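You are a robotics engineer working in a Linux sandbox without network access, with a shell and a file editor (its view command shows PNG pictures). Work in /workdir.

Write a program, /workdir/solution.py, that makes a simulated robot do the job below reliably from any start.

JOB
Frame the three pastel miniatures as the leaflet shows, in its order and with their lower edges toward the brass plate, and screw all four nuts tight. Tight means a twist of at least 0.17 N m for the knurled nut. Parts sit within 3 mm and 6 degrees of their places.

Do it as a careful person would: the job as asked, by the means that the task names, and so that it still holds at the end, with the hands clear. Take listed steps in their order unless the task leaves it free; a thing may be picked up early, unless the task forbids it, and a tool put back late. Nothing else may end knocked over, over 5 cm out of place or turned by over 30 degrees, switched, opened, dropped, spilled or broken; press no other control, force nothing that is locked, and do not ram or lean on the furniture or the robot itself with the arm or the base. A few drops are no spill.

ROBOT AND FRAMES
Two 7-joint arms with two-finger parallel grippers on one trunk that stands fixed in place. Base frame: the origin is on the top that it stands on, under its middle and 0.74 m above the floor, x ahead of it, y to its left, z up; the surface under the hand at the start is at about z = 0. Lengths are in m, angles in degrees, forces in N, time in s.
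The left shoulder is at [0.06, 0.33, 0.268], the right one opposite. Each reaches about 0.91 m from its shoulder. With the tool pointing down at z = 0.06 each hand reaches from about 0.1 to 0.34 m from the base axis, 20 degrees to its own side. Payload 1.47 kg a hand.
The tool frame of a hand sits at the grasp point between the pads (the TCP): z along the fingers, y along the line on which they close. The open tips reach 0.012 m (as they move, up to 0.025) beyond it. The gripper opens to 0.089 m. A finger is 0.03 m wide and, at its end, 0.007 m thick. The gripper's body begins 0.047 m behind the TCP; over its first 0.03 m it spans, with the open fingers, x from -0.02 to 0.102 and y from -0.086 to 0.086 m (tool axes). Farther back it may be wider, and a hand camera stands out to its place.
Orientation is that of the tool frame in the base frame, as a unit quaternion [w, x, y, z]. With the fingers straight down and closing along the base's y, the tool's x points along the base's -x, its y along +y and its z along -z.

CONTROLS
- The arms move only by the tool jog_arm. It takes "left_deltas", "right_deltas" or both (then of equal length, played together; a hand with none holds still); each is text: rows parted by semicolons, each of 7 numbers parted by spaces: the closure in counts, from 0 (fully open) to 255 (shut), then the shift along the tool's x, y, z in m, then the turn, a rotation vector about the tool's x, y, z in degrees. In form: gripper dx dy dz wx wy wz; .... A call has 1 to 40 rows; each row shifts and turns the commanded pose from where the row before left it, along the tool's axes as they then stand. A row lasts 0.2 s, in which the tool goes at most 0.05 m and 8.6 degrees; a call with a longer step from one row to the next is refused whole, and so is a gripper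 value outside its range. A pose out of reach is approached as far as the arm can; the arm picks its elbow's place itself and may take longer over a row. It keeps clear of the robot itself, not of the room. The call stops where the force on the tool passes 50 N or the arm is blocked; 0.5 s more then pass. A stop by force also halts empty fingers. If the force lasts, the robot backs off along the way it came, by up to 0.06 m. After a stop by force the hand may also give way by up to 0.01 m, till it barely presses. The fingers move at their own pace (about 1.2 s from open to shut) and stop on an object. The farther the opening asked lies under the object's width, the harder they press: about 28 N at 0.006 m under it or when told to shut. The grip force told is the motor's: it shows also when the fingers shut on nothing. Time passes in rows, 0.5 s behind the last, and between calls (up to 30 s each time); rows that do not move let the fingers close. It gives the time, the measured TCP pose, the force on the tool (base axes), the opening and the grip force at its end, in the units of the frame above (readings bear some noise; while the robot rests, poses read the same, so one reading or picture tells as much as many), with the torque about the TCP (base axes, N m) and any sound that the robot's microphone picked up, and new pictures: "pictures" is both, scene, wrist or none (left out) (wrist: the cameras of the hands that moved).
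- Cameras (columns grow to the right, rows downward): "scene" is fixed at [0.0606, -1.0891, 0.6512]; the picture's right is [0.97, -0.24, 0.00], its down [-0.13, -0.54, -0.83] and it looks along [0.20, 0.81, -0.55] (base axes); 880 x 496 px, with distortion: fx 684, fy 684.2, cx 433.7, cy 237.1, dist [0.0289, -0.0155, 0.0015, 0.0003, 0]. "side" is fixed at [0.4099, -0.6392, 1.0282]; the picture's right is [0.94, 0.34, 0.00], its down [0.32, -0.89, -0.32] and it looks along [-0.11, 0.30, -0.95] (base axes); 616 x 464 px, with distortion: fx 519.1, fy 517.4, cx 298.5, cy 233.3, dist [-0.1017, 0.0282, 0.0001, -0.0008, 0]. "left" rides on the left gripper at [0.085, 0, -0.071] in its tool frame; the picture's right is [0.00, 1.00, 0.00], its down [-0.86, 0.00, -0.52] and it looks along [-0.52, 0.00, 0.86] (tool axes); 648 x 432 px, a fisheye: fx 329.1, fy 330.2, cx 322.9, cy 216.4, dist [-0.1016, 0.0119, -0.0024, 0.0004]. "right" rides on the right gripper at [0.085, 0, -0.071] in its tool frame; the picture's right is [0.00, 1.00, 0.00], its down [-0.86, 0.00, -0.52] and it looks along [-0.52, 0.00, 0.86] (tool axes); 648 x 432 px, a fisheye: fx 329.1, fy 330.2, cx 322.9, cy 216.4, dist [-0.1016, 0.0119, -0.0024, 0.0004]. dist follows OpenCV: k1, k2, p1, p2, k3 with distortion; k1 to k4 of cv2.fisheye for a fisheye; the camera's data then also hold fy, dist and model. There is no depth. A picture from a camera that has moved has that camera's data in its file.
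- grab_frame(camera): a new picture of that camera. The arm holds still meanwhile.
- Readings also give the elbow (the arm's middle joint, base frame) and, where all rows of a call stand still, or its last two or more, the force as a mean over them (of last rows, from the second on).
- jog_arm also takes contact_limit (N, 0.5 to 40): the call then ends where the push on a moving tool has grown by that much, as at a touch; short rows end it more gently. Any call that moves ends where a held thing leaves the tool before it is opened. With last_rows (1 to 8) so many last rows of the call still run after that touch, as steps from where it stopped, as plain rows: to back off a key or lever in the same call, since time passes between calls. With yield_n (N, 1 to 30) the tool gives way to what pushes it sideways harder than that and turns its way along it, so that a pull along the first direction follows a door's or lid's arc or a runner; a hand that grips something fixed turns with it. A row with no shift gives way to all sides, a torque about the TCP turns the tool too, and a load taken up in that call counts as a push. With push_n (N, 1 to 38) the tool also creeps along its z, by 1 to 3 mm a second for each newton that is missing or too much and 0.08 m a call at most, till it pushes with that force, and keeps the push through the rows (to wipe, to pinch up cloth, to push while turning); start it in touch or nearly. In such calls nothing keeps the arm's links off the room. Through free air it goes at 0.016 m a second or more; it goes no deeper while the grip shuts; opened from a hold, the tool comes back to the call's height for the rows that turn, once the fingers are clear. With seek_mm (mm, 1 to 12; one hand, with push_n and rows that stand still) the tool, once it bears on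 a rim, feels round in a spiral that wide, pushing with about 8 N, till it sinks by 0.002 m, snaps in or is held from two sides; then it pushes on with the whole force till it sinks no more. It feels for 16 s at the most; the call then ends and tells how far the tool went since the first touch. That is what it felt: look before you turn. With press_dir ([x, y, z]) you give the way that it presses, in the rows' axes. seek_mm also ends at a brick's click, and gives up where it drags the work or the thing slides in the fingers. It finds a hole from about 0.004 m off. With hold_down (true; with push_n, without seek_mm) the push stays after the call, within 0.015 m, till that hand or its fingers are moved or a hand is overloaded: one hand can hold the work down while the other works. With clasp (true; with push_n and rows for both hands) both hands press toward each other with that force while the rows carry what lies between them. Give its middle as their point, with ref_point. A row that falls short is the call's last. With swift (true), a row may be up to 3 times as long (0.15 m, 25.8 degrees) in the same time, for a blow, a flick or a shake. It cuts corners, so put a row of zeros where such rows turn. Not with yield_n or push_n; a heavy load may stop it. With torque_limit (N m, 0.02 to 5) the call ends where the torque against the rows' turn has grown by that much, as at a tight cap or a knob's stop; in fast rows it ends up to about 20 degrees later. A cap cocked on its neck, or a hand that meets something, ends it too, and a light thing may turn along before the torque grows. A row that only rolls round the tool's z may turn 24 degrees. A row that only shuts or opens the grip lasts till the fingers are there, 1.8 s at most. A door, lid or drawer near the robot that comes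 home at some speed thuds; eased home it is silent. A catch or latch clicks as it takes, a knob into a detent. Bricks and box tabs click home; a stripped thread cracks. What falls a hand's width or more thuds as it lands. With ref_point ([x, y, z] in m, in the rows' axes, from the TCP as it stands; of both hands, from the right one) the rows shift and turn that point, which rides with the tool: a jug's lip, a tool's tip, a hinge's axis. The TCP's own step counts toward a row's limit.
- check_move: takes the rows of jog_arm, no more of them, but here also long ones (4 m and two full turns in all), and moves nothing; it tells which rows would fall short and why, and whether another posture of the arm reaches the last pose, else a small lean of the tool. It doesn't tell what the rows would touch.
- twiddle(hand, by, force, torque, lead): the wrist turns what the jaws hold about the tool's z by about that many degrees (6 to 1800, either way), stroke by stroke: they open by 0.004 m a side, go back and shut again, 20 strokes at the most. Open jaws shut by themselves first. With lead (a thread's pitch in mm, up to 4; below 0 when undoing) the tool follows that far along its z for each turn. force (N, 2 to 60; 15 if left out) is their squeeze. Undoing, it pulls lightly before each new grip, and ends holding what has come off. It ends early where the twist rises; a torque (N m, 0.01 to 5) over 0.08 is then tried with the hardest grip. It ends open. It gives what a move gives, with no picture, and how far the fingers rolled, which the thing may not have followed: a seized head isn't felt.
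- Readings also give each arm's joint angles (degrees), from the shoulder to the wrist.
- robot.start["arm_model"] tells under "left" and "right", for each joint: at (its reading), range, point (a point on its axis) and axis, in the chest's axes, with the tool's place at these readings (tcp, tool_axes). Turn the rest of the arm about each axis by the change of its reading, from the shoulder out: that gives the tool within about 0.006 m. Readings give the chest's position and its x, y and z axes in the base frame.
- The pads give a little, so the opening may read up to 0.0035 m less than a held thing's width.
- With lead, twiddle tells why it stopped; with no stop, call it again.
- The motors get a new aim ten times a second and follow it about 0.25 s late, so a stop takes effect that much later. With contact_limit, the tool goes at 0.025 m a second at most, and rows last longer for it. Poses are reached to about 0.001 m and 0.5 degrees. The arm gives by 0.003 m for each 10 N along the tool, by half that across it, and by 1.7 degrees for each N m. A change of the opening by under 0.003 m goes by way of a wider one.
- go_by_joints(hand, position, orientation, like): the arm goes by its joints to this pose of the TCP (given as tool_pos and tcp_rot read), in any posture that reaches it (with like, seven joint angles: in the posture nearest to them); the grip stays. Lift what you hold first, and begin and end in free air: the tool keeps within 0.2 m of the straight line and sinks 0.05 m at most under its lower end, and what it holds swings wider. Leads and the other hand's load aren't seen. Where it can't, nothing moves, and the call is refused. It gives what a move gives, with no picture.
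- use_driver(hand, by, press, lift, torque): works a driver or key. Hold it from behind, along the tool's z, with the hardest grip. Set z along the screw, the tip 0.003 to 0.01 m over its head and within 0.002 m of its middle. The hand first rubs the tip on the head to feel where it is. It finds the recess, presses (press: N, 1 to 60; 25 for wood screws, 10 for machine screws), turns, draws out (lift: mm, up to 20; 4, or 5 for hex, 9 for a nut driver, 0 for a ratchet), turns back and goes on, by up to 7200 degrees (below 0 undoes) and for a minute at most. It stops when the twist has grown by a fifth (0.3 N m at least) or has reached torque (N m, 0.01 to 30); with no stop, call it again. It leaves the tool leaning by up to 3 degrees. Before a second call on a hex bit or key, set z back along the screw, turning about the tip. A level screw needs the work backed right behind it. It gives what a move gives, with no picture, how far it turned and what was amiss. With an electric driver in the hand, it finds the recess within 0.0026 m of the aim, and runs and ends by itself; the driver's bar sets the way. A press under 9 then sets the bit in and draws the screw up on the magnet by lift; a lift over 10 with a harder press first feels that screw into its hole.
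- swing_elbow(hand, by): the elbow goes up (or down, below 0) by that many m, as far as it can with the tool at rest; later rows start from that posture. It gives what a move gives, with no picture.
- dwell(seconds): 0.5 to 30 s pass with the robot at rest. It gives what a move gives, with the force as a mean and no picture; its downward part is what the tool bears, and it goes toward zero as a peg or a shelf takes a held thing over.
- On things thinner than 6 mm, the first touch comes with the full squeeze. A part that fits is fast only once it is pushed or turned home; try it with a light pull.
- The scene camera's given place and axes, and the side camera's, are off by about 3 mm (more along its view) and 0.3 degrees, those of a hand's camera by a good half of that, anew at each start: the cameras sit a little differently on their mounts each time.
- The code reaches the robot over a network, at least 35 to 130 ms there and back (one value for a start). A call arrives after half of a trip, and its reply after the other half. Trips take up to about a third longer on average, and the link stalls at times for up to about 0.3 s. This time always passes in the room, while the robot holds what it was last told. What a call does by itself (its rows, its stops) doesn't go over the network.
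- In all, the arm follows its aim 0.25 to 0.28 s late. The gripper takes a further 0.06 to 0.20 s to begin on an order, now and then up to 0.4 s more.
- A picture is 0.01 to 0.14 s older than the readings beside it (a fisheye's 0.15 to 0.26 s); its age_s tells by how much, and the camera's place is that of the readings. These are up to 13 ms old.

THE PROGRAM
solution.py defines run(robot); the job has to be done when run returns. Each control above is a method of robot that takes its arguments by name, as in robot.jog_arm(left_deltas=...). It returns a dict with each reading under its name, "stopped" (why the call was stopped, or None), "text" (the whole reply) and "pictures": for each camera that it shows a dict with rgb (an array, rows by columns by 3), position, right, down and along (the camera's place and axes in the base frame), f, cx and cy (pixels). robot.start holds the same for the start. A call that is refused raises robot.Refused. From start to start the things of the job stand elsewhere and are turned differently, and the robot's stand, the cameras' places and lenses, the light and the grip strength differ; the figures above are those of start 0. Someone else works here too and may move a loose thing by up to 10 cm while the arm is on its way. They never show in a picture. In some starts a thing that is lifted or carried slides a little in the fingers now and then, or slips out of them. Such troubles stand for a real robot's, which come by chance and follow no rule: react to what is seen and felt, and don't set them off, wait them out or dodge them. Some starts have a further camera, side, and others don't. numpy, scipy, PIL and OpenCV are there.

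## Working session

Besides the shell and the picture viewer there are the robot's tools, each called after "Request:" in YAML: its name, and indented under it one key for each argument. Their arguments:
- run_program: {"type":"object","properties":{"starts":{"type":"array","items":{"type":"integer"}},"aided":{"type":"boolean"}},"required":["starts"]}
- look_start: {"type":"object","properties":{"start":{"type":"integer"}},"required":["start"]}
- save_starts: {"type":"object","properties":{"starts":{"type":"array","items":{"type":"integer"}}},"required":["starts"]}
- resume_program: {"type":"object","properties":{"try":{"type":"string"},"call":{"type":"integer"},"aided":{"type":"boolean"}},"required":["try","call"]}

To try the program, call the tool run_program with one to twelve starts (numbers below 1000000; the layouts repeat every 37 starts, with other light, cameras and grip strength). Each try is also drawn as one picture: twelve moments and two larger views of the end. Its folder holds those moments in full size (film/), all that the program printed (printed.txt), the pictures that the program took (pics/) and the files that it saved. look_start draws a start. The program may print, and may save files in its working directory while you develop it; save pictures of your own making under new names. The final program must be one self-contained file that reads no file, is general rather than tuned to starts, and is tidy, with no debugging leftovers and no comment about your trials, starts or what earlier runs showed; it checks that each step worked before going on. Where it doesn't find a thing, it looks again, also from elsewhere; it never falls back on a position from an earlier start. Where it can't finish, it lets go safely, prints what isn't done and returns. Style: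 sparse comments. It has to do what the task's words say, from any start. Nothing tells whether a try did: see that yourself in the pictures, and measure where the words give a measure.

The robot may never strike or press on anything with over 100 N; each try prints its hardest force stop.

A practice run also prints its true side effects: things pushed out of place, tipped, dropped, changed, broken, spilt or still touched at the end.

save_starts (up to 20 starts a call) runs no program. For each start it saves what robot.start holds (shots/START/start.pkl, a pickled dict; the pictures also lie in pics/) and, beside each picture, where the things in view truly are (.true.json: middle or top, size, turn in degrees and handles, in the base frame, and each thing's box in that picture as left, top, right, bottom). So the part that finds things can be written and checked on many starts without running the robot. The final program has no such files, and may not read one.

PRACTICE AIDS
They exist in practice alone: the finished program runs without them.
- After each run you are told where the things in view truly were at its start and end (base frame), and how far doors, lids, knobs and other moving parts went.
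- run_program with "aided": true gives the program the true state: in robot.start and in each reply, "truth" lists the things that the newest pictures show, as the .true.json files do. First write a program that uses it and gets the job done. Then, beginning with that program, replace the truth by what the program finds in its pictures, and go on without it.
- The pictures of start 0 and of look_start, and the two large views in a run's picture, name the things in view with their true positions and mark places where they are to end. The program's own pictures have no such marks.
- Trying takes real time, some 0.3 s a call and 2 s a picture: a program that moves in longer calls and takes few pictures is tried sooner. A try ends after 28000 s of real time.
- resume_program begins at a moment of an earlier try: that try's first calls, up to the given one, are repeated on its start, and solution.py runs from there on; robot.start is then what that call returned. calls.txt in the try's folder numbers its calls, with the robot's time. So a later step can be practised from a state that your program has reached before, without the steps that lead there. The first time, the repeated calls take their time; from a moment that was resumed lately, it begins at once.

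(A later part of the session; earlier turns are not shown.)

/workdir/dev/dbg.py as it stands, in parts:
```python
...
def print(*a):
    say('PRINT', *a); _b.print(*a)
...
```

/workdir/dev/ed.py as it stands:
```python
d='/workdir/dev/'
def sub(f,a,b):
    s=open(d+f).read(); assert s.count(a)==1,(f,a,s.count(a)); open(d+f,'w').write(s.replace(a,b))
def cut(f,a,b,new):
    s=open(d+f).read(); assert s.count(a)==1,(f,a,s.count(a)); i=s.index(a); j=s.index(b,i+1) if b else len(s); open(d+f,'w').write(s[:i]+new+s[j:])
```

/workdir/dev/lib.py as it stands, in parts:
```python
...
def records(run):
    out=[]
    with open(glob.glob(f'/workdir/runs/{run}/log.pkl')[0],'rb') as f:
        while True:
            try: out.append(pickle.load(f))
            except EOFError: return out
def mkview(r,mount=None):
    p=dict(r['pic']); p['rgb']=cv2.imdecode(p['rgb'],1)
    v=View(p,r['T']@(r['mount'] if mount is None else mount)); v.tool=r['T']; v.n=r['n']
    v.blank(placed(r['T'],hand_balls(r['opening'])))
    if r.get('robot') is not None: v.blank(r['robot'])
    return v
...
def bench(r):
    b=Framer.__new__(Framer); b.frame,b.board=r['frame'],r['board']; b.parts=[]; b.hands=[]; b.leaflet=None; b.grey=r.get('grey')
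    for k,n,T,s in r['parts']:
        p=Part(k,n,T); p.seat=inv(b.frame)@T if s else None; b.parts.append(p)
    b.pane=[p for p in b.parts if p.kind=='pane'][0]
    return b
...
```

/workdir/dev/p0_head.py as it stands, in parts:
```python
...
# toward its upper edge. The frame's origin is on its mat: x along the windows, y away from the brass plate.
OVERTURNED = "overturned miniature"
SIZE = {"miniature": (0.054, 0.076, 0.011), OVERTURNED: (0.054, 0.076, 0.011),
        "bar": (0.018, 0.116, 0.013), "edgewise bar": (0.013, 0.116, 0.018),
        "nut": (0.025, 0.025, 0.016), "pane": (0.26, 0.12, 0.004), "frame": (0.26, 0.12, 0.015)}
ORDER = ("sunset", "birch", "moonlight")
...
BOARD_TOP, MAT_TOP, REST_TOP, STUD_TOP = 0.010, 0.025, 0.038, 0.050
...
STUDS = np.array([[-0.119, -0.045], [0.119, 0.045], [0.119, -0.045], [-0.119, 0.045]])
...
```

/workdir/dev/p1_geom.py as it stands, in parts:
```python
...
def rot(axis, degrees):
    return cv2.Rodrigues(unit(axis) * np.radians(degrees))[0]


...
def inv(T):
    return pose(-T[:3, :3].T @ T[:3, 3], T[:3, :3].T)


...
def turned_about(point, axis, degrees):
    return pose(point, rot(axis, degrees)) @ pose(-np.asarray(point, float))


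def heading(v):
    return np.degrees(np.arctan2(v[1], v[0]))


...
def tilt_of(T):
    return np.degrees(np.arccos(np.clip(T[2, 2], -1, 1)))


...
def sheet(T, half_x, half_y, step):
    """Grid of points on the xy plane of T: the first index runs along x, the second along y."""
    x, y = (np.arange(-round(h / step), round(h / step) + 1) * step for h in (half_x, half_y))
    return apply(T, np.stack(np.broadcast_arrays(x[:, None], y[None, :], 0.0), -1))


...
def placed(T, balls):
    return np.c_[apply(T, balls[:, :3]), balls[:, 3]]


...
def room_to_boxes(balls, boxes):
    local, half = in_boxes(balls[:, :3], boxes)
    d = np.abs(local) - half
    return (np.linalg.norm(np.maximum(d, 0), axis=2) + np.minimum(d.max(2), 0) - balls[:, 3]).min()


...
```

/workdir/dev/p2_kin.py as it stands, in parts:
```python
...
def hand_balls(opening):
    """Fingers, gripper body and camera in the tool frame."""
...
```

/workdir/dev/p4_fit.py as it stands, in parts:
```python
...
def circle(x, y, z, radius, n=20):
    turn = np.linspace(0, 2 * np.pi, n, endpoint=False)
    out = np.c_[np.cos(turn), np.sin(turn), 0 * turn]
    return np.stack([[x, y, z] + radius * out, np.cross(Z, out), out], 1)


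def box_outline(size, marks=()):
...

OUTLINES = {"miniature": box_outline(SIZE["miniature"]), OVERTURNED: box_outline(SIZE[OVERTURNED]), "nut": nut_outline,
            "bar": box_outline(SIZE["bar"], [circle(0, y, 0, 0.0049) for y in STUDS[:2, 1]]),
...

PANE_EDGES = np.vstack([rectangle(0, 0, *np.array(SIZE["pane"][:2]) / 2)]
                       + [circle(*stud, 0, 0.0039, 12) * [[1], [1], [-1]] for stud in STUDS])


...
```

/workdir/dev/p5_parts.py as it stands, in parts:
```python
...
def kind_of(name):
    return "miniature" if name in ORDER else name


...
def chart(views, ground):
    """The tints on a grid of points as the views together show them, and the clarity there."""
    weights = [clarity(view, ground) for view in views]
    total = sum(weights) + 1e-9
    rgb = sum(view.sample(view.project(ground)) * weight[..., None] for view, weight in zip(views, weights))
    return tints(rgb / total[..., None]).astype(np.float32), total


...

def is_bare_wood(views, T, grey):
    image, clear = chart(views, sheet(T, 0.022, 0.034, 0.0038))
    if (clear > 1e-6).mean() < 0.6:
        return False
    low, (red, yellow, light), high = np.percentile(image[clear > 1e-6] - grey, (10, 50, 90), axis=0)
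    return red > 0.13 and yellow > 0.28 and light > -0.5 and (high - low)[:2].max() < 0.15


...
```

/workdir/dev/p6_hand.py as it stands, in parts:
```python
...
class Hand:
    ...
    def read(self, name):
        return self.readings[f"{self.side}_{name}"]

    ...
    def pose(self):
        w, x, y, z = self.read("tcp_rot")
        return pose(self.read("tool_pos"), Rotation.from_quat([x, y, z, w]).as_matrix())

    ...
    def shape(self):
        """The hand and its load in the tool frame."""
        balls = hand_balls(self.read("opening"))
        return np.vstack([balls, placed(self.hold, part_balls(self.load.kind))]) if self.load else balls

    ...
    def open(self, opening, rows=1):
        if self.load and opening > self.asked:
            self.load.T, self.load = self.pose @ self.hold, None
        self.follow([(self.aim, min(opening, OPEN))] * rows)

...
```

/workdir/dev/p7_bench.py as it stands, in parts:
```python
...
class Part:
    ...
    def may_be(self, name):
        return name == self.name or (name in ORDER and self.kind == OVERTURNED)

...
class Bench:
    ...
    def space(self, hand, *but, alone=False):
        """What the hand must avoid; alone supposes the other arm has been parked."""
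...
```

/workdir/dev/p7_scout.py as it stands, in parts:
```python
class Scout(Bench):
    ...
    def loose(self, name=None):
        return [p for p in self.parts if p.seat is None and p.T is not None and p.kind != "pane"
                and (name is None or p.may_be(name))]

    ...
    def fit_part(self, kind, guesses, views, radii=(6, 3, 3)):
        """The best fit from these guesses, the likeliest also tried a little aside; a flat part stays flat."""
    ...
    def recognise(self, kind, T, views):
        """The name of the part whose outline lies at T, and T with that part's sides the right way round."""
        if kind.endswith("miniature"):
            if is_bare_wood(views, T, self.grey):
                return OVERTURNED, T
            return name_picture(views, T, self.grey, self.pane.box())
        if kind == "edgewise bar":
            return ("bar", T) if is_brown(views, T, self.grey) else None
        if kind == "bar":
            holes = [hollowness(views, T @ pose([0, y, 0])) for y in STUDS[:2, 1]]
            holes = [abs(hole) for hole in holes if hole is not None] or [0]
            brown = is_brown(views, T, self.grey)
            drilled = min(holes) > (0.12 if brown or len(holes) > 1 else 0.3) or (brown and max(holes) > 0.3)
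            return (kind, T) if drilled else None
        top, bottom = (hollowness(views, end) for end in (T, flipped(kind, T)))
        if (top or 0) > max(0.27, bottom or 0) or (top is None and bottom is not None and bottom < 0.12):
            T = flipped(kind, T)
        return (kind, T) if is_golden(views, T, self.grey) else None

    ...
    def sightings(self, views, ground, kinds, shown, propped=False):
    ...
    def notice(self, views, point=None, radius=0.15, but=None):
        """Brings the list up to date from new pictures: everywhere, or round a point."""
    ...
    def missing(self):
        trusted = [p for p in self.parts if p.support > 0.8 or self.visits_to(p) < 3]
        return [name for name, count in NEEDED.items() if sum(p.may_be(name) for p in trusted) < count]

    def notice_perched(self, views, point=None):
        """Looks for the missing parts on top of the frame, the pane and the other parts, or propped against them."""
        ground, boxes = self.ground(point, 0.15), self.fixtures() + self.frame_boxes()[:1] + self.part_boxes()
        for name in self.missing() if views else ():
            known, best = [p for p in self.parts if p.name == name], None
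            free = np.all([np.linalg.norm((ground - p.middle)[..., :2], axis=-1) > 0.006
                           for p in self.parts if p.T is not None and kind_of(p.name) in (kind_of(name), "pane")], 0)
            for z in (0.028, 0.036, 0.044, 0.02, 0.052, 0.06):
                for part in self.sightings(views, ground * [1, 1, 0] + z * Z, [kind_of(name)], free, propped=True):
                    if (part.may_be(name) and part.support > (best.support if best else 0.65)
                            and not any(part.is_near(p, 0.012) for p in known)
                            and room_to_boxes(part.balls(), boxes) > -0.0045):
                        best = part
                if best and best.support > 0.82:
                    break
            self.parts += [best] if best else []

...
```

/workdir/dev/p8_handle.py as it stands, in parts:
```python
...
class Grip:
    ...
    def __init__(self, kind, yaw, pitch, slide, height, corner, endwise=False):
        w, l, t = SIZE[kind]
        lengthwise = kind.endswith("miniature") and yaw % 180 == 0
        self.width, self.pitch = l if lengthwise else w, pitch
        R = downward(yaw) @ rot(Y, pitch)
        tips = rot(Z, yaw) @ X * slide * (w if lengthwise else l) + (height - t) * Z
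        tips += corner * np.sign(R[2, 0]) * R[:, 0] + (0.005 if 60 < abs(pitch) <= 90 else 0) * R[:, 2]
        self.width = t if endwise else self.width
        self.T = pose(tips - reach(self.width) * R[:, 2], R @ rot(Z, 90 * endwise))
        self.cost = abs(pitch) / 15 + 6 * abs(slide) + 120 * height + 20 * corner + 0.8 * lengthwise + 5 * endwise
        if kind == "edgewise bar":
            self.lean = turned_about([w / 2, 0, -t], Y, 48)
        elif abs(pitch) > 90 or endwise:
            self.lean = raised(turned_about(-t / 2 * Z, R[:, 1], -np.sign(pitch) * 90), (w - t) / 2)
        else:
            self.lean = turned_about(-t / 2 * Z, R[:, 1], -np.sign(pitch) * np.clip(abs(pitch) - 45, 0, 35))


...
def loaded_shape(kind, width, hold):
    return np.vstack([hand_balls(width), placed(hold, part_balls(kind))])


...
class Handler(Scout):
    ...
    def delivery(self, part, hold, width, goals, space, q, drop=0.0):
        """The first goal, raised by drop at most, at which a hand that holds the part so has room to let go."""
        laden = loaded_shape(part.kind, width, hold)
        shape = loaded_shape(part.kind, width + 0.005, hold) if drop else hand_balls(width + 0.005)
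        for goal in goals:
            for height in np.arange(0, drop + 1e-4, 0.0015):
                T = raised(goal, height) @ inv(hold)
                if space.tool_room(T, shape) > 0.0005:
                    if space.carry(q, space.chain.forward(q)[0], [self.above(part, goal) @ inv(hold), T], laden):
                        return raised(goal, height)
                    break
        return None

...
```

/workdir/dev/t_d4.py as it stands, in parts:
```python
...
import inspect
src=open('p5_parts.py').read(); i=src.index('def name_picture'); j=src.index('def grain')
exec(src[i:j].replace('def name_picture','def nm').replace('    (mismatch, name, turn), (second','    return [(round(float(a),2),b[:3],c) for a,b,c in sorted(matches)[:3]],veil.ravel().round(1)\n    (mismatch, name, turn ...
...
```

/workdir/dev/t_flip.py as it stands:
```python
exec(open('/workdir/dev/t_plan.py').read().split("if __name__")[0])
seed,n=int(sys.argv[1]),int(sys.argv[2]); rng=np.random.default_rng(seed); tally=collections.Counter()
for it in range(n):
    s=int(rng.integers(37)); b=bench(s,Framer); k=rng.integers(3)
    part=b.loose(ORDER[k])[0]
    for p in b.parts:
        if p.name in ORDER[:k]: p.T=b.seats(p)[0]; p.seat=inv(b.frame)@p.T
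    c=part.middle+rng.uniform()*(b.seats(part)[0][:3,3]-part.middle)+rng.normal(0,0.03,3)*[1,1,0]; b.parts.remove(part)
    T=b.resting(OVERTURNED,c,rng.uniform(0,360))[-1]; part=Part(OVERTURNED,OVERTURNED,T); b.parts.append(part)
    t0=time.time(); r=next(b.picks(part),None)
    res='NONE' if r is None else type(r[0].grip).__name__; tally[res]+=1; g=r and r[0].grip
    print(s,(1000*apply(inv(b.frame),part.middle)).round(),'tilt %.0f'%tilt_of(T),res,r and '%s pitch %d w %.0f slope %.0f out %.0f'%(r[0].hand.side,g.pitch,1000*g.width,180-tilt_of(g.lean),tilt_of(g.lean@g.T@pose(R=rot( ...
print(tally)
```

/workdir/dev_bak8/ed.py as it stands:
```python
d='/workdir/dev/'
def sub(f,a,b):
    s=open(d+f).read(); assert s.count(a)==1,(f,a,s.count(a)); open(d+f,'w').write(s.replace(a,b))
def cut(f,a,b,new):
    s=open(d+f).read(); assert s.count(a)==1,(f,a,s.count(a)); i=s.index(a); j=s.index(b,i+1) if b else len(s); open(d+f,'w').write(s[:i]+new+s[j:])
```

View /workdir/v/a.png

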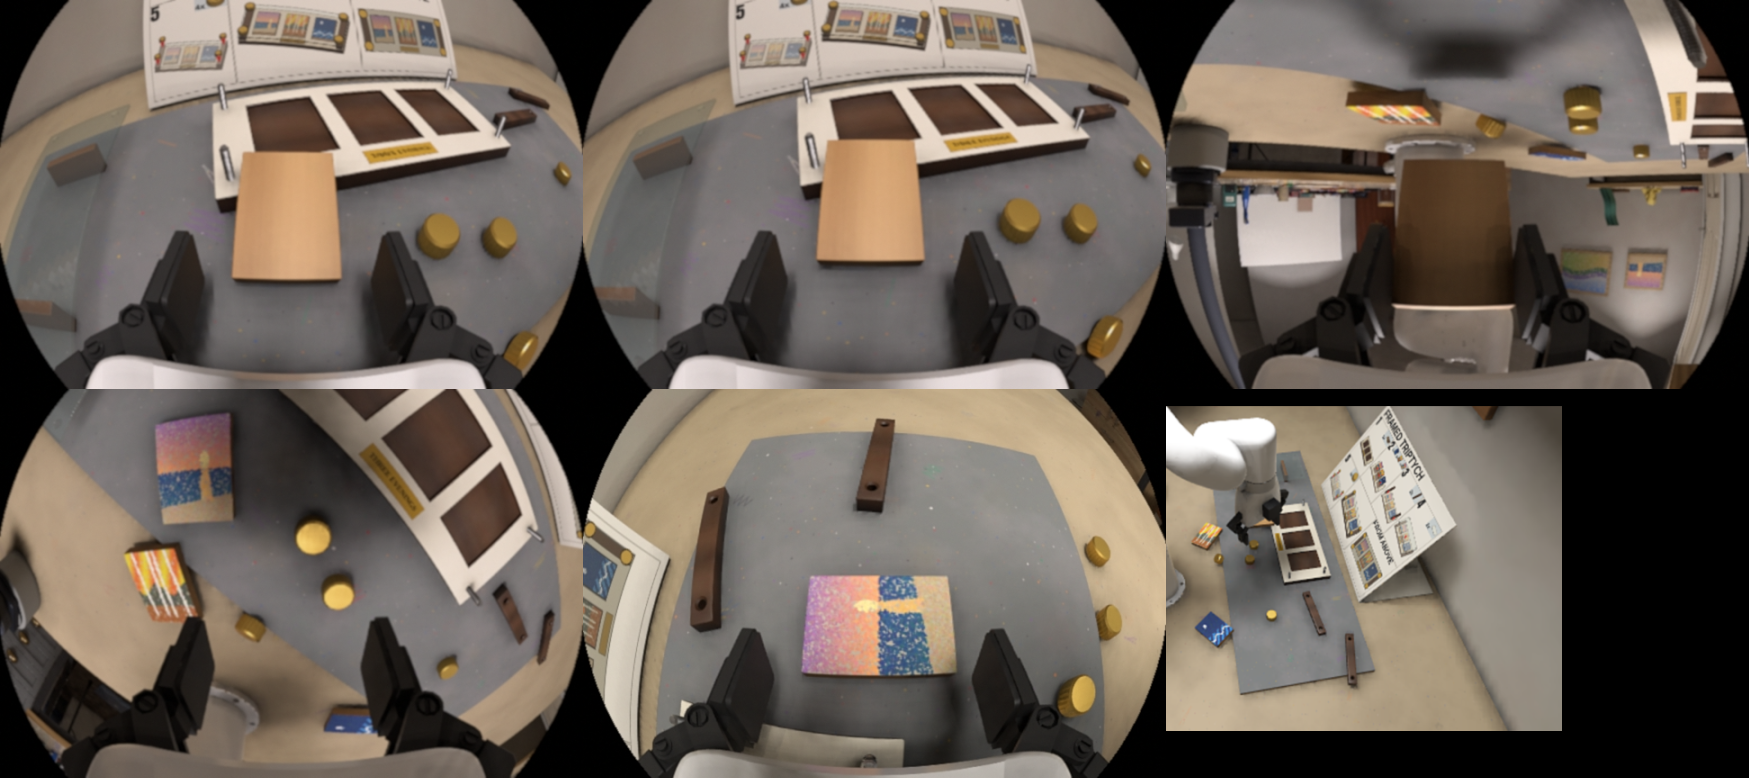

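```bash
cd /workdir && python3 - <<'E'
exec(open('/workdir/dev/ed.py').read())
sub('p0_head.py','''OVERTURNED = "overturned miniature"
SIZE = {"miniature": (0.054, 0.076, 0.011), OVERTURNED: (0.054, 0.076, 0.011),
''','''OVERTURNED, STANDING = "overturned miniature", ("edgewise miniature", "endwise miniature")
SIZE = {"miniature": (0.054, 0.076, 0.011), OVERTURNED: (0.054, 0.076, 0.011),
        STANDING[0]: (0.011, 0.076, 0.054), STANDING[1]: (0.011, 0.054, 0.076),
''')
cut('p4_fit.py','OUTLINES = {"miniature"','''

PANE_EDGES =''','''OUTLINES = {**{kind: box_outline(SIZE[kind]) for kind in ("miniature", OVERTURNED, *STANDING, "edgewise bar")},
            "bar": box_outline(SIZE["bar"], [circle(0, y, 0, 0.0049) for y in STUDS[:2, 1]]), "nut": nut_outline}
''')
sub('p5_parts.py','''def is_bare_wood(views, T, grey):
    image, clear = chart(views, sheet(T, 0.022, 0.034, 0.0038))
''','''def is_bare_wood(views, kind, T, grey):
    image, clear = chart(views, sheet(T, *np.array(SIZE[kind][:2]) / 2 - 0.0045, 0.0038))
''')
sub('p7_bench.py','''(name in ORDER and self.kind == OVERTURNED)''','''(name in ORDER and self.kind in (OVERTURNED, *STANDING))''')
sub('p7_scout.py','''        if kind.endswith("miniature"):
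            if is_bare_wood(views, T, self.grey):
''','''        if kind in STANDING:
            return (kind, T) if is_bare_wood(views, kind, T, self.grey) else None
        if kind in ("miniature", OVERTURNED):
            if is_bare_wood(views, kind, T, self.grey):
''')
sub('p7_scout.py','''            for z in (0.028, 0.036, 0.044, 0.02, 0.052, 0.06):
                for part in self.sightings(views, ground * [1, 1, 0] + z * Z, [kind_of(name)], free, propped=True):
''','''            levels = [(kind_of(name), z) for z in (0.028, 0.036, 0.044, 0.02, 0.052, 0.06)]
            levels += [(kind, SIZE[kind][2] + z) for kind in STANDING for z in (BOARD_TOP, 0, MAT_TOP) if name in ORDER]
            for kind, z in levels:
                for part in self.sightings(views, ground * [1, 1, 0] + z * Z, [kind], free, propped=True):
''')
sub('p7_scout.py','''"""Looks for the missing parts on top of the frame, the pane and the other parts, or propped against them."""''',
'''"""Looks for the missing parts on top of other things, propped against them or standing on an edge."""''')
sub('p8_handle.py','''        if kind == "edgewise bar":
            self.lean = turned_about([w / 2, 0, -t], Y, 48)
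''','''        if kind in ("edgewise bar", *STANDING):
            self.lean = turned_about([w / 2, 0, -t], Y, 35 if kind in STANDING else 48)
''')
sub('p8_handle.py','''    if kind == "edgewise bar":
        ways = itertools.product(yaws, (0, 15, -15), slides, (0.0115,), (0,))
''','''    if kind in ("edgewise bar", *STANDING):
        ways = itertools.product(yaws, (0, 15, -15), slides, (max(0.0115, SIZE[kind][2] - 0.014),), (0,))
''')
sub('p8_handle.py','''        shape = loaded_shape(part.kind, width + 0.005, hold) if drop else hand_balls(width + 0.005)
''','''        shape = loaded_shape(part.kind, width + 0.005, hold) if drop else hand_balls(width + 0.005)
        shape[shape[:, 2] < -0.07, 3] += 0.004 if drop else 0
''')
E
cat > dev/t_st.py <<'E'
exec(open('/workdir/dev/lib.py').read())
R=records('049_start44'); i0=max(i for i,r in enumerate(R) if 'overturn' in r['tag'] and 'take' in r['tag'])+1
for i in (i0,i0+3,i0+6):
    r=R[i]; b=bench(r); b.visits=[]; b.parts=[p for p in b.parts if p.T is not None]; views=[mkview(x) for x in R[i:i+3]]; t=time.time()
    pt=np.mean([v.eye for v in views],0)*[1,1,0]+0.02*Z
    b.notice(views,pt,0.2); b.notice_perched(views,pt)
    print(i,r['tag'],pt,'%.0fs'%(time.time()-t),[(p.name,p.middle,round(heading(p.T[:3,0])),round(tilt_of(p.T)),round(p.support,2)) for p in b.loose() if 'mini' in p.kind],b.missing())
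    T,s=b.fit_part(STANDING[0],[pose([0.404,-0.37,0.064],rot(Z,a)) for a in range(0,180,10)],views,(10,6,3))
    im,cl=chart(views,sheet(T,0.001,0.0335,0.0038)); print('   ',s,heading(T[:3,0]),np.percentile(im[cl>1e-6]-b.grey,(10,50,90),axis=0).ravel())
E
python3 dev/t_st.py; sed -i 's/    print(s,(1000/    if r: print("   raised by",(1000*((b.delivery(part,inv(g.T),g.width,[T@g.lean for T in b.free_spots(part,r[0].hand)],b.space(r[0].hand,part,alone=True),r[0].last,b.DROP)@inv(g.lean))[2,3]-0.011)).round(1),end=" ")\n&/' dev/t_flip.py; timeout 100 python3 dev/t_flip.py 0 8
```

```text
63 look<look_from<<genexpr><look_round<recover [ 0.407 -0.373  0.02 ] 6s [('edgewise miniature', array([ 0.404, -0.37 ,  0.037]), -51, 0, np.float64(0.85))] []
    0.8681605723976757 129.06652338285022 [0.245 0.486 0.185 0.25  0.491 0.203 0.255 0.497 0.211]
66 look<look_from<<genexpr><look_round<find [ 0.428 -0.27   0.02 ] 7s [('edgewise miniature', array([ 0.404, -0.37 ,  0.037]), -51, 0, np.float64(0.87))] []
    0.8870273181175525 129.39773675383213 [ 0.274  0.531 -0.402  0.28   0.542 -0.196  0.294  0.577 -0.129]
69 look<look_from<<genexpr><look_round<find [ 0.428 -0.13   0.02 ] 10s [] ['moonlight']
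    0.9729728626892526 128.56323294154953 [0.247 0.514 0.28  0.254 0.522 0.311 0.261 0.539 0.327]
   raised by 6.0 31 [ 154. -219.  -12.] tilt 11 TurningGrip right pitch 60 w 54 slope 62 out 58 1s
   raised by 10.5 18 [ -2. -54.   5.] tilt 0 TurningGrip right pitch 60 w 54 slope 62 out 58 1s
   raised by 9.0 14 [ 202. -257.  -20.] tilt 0 TurningGrip right pitch -35 w 54 slope 70 out 75 1s
   raised by 6.0 2 [ -35. -123.  -10.] tilt 0 TurningGrip right pitch 60 w 54 slope 62 out 58 1s
   raised by 13.0 9 [-12. -95.  -1.] tilt 11 TurningGrip right pitch 60 w 54 slope 62 out 58 1s
   raised by 6.0 31 [143. -17.  13.] tilt 33 TurningGrip right pitch 60 w 54 slope 62 out 58 1s
   raised by 20.5 15 [-52.   1.  13.] tilt 0 TurningGrip left pitch -35 w 54 slope 62 out 83 7s
   raised by 9.0 26 [  47. -195.   -0.] tilt 18 TurningGrip right pitch -35 w 54 slope 70 out 75 6s
Counter({'TurningGrip': 8})
```

```bash
cd /workdir && python3 - <<'E'
exec(open('/workdir/dev/ed.py').read())
sub('p8_handle.py','''        shape[shape[:, 2] < -0.07, 3] += 0.004 if drop else 0
        for goal in goals:
''','''        body, things = shape[shape[:, 2] < -0.06], space.boxes[2:]
        for goal in goals:
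            if drop and room_to_boxes(placed(goal @ inv(hold), body), things) < 0.008:
                continue
''')
E
(timeout 100 python3 dev/t_jam.py nut 1 10 > v/f1.txt 2>&1 &); timeout 100 python3 dev/t_flip.py 0 10; sed 's/T=b.resting(OVERTURNED,c,rng.uniform(0,360))\[-1\]; part=Part(OVERTURNED,OVERTURNED,T)/K=STANDING[it%2]; T=b.resting(K,c,rng.uniform(0,360))[-1]; part=Part(K,K,T)/' dev/t_flip.py > dev/t_flip2.py; timeout 100 python3 dev/t_flip2.py 0 10; cat v/f1.txt
```

```text
   raised by 9.0 31 [ 154. -219.  -12.] tilt 11 TurningGrip right pitch 60 w 54 slope 62 out 58 1s
   raised by 9.0 18 [ -2. -54.   5.] tilt 0 TurningGrip right pitch 60 w 54 slope 62 out 58 1s
   raised by 6.0 14 [ 202. -257.  -20.] tilt 0 TurningGrip right pitch -35 w 54 slope 70 out 75 1s
   raised by 9.0 2 [ -35. -123.  -10.] tilt 0 TurningGrip right pitch 60 w 54 slope 62 out 58 1s
   raised by 17.5 9 [-12. -95.  -1.] tilt 11 TurningGrip right pitch 60 w 54 slope 62 out 58 0s
   raised by 9.0 31 [143. -17.  13.] tilt 33 TurningGrip right pitch 60 w 54 slope 62 out 58 0s
   raised by 16.0 15 [-52.   1.  13.] tilt 0 TurningGrip left pitch -35 w 54 slope 62 out 83 6s
   raised by 6.0 26 [  47. -195.   -0.] tilt 18 TurningGrip right pitch -35 w 54 slope 70 out 75 5s
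   raised by 17.5 1 [ 18. -29.   5.] tilt 0 TurningGrip left pitch 60 w 54 slope 62 out 58 0s
   raised by 19.0 24 [ -23. -213.  -11.] tilt 13 TurningGrip right pitch 60 w 76 slope 62 out 58 0s
Counter({'TurningGrip': 10})
   raised by 43.0 31 [ 154. -219.   10.] tilt 12 Grip right pitch 0 w 11 slope 145 out 35 0s
   raised by 75.0 18 [ -2. -54.  38.] tilt 0 Grip right pitch 0 w 11 slope 145 out 35 0s
   raised by 43.0 14 [ 202. -257.    2.] tilt 0 Grip right pitch -15 w 11 slope 145 out 38 1s
   raised by 75.0 2 [ -35. -123.   23.] tilt 0 Grip right pitch 0 w 11 slope 145 out 35 0s
   raised by 53.0 9 [-12. -95.  20.] tilt 15 Grip right pitch 0 w 11 slope 145 out 35 0s
31 [ 143.  -17. -936.] tilt 55 NONE None 0s
   raised by 53.0 15 [-52.   1.  35.] tilt 0 Grip left pitch 0 w 11 slope 145 out 35 0s
   raised by 75.0 26 [  47. -195.   36.] tilt 35 Grip right pitch 0 w 11 slope 145 out 35 0s
   raised by 53.0 1 [ 18. -29.  27.] tilt 0 Grip left pitch 0 w 11 slope 145 out 35 0s
   raised by 75.0 24 [ -23. -213.   28.] tilt 46 Grip right pitch 0 w 11 slope 145 out 35 1s
Counter({'Grip': 9, 'NONE': 1})
5 side left yaw 52 gap 4 [-148.   23.] RoughGrip 20 2s
33 side back yaw 147 gap 4 [-13.  78.] RoughGrip 20 2s
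0 flat left yaw 194 gap 4 [-146.  -35.] Grip 15 0s
1 flat [-0.043 -0.014] front yaw 48 gap 1 [-25. -73.] shove None 3s
33 flat [-0.043 -0.012] front yaw 270 gap 0 [ -4. -72.] shove None 3s
1 side left yaw 261 gap 4 [-147.   -5.] RoughGrip 0 2s
33 side front yaw 349 gap 1 [-100.  -74.] RoughGrip 20 2s
7 side right yaw 221 gap 4 [147.  50.] RoughGrip 0 2s
5 flat right yaw 165 gap 1 [143.  17.] Grip 15 1s
0 flat left yaw 94 gap 1 [-143.  -41.] RoughGrip 0 2s
Counter({'RoughGrip': 6, 'Grip': 2, 'shove': 2})
```

```bash
cd /workdir && ls dev && wc -l dev/p[0-9]_*.py && cat dev/mk.sh && cat dev/flips.py && cat dev/trace.py && cat dev/sum.sh
```

```text
aid.py
ba0.pkl
base0.py
dbg.py
drops.py
e10.py
e11.py
e12.py
e13.py
e14.py
e15.py
e16.py
e17.py
e18.py
e19.py
e6.py
e7.py
e8.py
e9.py
ed.py
fast.py
final_v1.py
flips.py
h.pkl
jams.py
lg.sh
lib.py
lint.py
loc.py
mk.sh
mont.py
old
p0_head.py
p1_geom.py
p2_kin.py
p3_cam.py
p4_fit.py
p5_parts.py
p6_hand.py
p7_bench.py
p7_scout.py
p8_handle.py
p9_job.py
rectfn.py
res.py
rp.pkl
sum.sh
sv.py
t_ba.py
t_ba2.py
t_back.py
t_cf.py
t_chart.py
t_clr.py
t_d2.py
t_d3.py
t_d4.py
t_d5.py
t_dist.py
t_drop.py
t_flip.py
t_flip2.py
t_fp.py
t_g.py
t_h.py
t_jam.py
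t_kin.py
t_m.py
t_mast.py
t_name.py
t_nb.py
t_pane.py
t_park.py
t_ph.py
t_plan.py
t_pn.py
t_pp.py
t_pp2.py
t_pp3.py
t_rect.py
t_rp.py
t_rp1.py
t_rp2.py
t_side.py
t_spot.py
t_st.py
t_u.py
t_u2.py
t_val.py
t_w.py
t_w2.py
t_w3.py
t_z.py
trace.py
truth.pkl
val.pkl
watch.pkl
    33 dev/p0_head.py
   160 dev/p1_geom.py
   137 dev/p2_kin.py
    68 dev/p3_cam.py
   247 dev/p4_fit.py
   186 dev/p5_parts.py
   229 dev/p6_hand.py
   292 dev/p7_bench.py
   255 dev/p7_scout.py
   475 dev/p8_handle.py
   354 dev/p9_job.py
  2436 total
cd /workdir/dev; cat p[0-9]_*.py dbg.py "$@" > ../solution.py; cd ..; python3 -m py_compile solution.py

import os as _os, zlib as _zlib
_rng = np.random.default_rng(_zlib.crc32(_os.getcwd().encode())); _TODO = set(ORDER); _TOSS = ORDER[_rng.integers(3)]
def overturn(b, part, toss):
    G0 = GRIPS['miniature']; GRIPS['miniature'] = [g for g in GRIPS[OVERTURNED] if g.cost > 3] + G0[:0]
    try:
        if not any(b.picks(part)): return say('NO OVERTURN')
        h, _ = b.take(part)
    finally: GRIPS['miniature'] = G0
    if toss:
        c = [_rng.uniform(-0.1, 0.17), _rng.uniform(-0.11, 0.0), 0.04]
        goals = [b.frame @ pose(c, rot(Z, yaw)) @ h.grip.lean for yaw in _rng.permutation(np.arange(0, 360, 20))]
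        goal = b.delivery(part, h.hold, h.grip.width, goals, b.space(h), h.joints, b.DROP)
        if goal is not None:
            T = goal @ inv(h.hold); b.carry(h, b.above(part, goal) @ inv(h.hold), T); h.move(T); b.let_go(h, 0.012); say('TOSSED')
    if h.load: b.lay_down(h)
    b.recover(part); tell('mini'); say('OVERTURNED')
_np1 = Framer.next_part
def _flipnext(self, name):
    if name not in ORDER: raise RuntimeError('DEV END')
    if name in _TODO:
        _TODO.remove(name); part = self.find(name); say('OVERTURN', name)
        try: overturn(self, part, name == _TOSS)
        except Exception: say('OVERTURN FAILED', _tb.format_exc()[-200:]); self.recover(part)
    return _np1(self, name)
Framer.next_part = _flipnext
_LIMIT[0] = 1300

def _wrap(cls,name,after=None,before=None):
    f=getattr(cls,name)
    def g(self,*a,**k):
        if before: before(self,*a,**k)
        try: r=f(self,*a,**k)
        except Trouble as e:
            if not getattr(e,'told',0): say('TROUBLE in',name,e); e.told=1
            raise
        if after: after(self,r,*a,**k)
        return r
    g.__name__='_g'; g.__code__=g.__code__.replace(co_name='_g'); setattr(cls,name,g)
def _true(kind,T):
    c=[t for t in _TRUTH.get('now',[]) if kind_of({'spacer':'bar','knurled':'nut','acrylic':'pane'}.get(t['name'].split()[0],t['name'].split()[0]))==kind.split()[-1]]
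    if not c or T is None: return ''
    m=middle_of(kind,T); t=min(c,key=lambda t:np.linalg.norm(m-t['centre'])); return 'off %s yaw %.0f/%.0f tilt %.0f/%d'%((1000*(m-t['centre'])).round(1),heading(T[:3,0]),t['yaw'],tilt_of(T),t['tilt'])
_wrap(Framer,'mount',before=lambda s,p:say('MOUNT',p.name),after=lambda s,r,p:checkpoint(('mounted ' if p.seat is not None else 'moved ')+p.name))
_wrap(Framer,'recover',before=lambda s,p:checkpoint('recover '+p.name,part=s.parts.index(p) if p in s.parts else None))
_wrap(Scout,"notice_perched",before=lambda s,*a:setattr(s,"n0",len(s.parts)),after=lambda s,r,*a:(s.missing() or len(s.parts)>s.n0) and say("  perched; missing",s.missing(),[(p.kind,"%.2f"%p.support,_true(p.kind,p.T)) for p in s.parts[s.n0:]]))
_wrap(Scout,'survey',after=lambda s,r:(say('PANE',err(s.pane.T,s.stand),'BOARD',err(s.board,level(s.frame,0)),s.leaflet is not None),checkpoint('surveyed')))
_wrap(Scout,'notice',after=lambda s,r,*a,**k:say('  loose',' '.join('%s%s%s'%(p.name[:3]+'E'*(p.kind[0]=='e'),(1000*p.middle).round().astype(int),'t%.0f'%tilt_of(p.T) if tilt_of(p.T)>1 else '') for p in s.loose())))
_wrap(Scout,'locate',after=lambda s,r,p,*a:say('  located',p.name,_true(p.kind,p.T)))
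_wrap(Scout,'find_pane',after=lambda s,r,*a:say('  pane found',r,_true('pane',s.pane.T)))
_wrap(Handler,'take',after=lambda s,r,p:say('TOOK',p.name,r[0].side,getattr(r[0].grip,'pitch','ROUGH'),'%.1f'%getattr(r[0].grip,'cost',0),r[1]))
_g0=Handler.gauge; Handler.gauge=lambda s,h,v:_g0(h,v)
_wrap(Handler,'gauge',before=lambda s,h,v:setattr(h,'h0',h.hold),after=lambda s,r,h,v:say('  gauged',h.load.name,'SLID' if gap(h.hold,h.h0)[0]>0.002 or gap(h.hold,h.h0)[1]>3 else '',err(h.pose@h.hold,h.pose@h.h0),_true(h.load.kind,h.pose@h.hold)))
_wrap(Handler,'sits',after=lambda s,r,p,v:r or say('  not sitting',p.name,_true(p.kind,p.T)))
_wrap(Framer,'watch_pane',before=lambda s,h:setattr(h,'h0',h.hold),after=lambda s,r,h:say('  watched',err(h.pose@h.hold,h.pose@h.h0),_true('pane',h.pose@h.hold)))
_wrap(Framer,'hook_pane',after=lambda s,r,*a:say('HOOKED',r))
_wrap(Framer,'take_pane',after=lambda s,r:(say('TOOK pane',r.side,round(90-heading(r.grip.R[:,2]))),checkpoint('pane held')))
_wrap(Framer,'touch',after=lambda s,r,*a:say('TOUCH height %.4f'%r))
for _n in ('push','slide_pane','retighten','insert','screw_on','lay_down','lay_pane','look_round','check_seats'): _wrap(Framer,_n,before=lambda s,*a,_n=_n:say('  >',_n))
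_wrap(Hand,'arrive',before=lambda s,g,r:gap(g,s.pose)[0]>0.003 and say('  ARRIVE off',(1000*(s.pose-g)[:3,3]).round(1),_where(8)))
_wrap(Hand,'arrive',before=lambda s,g,r:r['stopped'] or say('  DEV',s.side[0],*(1000*(s.pose-g)[:3,3]).round(2),'%.2f'%gap(g,s.pose)[1],_where(8)))
_wrap(Hand,'rest',before=lambda s:setattr(s,'a0',s.aim),after=lambda s,r:say('  DEV',s.side[0],*(1000*(s.pose-s.a0)[:3,3]).round(2),'%.2f'%gap(s.a0,s.pose)[1],'REST' if s.aim is s.a0 else 'RESET'))
_run0=run
def run(robot):
    try: _run0(robot)
    except Exception: say('CRASH',_tb.format_exc()); _b.print('CRASH',_tb.format_exc()[-300:])
    say('END real %.0fs cpu %.0fs undone %s'%(_time.time()-_T0,_time.process_time(),_BENCH[0].undone()))

_LIMIT=[4200]
_np0=Framer.next_part
def _next(self,name):
    if _time.time()-_T0>_LIMIT[0] or sum(np.linalg.norm(self.visits[-1]-p)<0.008 for p in self.visits)>7: raise RuntimeError('DEV CAP')
    return _np0(self,name)
Framer.next_part=_next
# sum.sh RUNGLOB [extra pattern]: the story of each run
for d in /workdir/runs/$1; do echo "== $(basename $d) $(grep '^CHECKPOINT' $d/log.txt | awk '$3=="mounted"{printf "%s%s ", substr($4,1,1),$2}') $(grep '^END' $d/log.txt)"; grep -E "^(TROUBLE|CRASH|PRINT Stop|HOOKED False|CHECKPOINT [0-9]+ (trouble|recover)|  gauged [a-z]+ SLID|${2:-zzz})" $d/log.txt | sed 's/CHECKPOINT/  @/; s/TROUBLE in/T/; s/  */ /g' | cut -c1-${W:-150} | head -${N:-14}; done
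```

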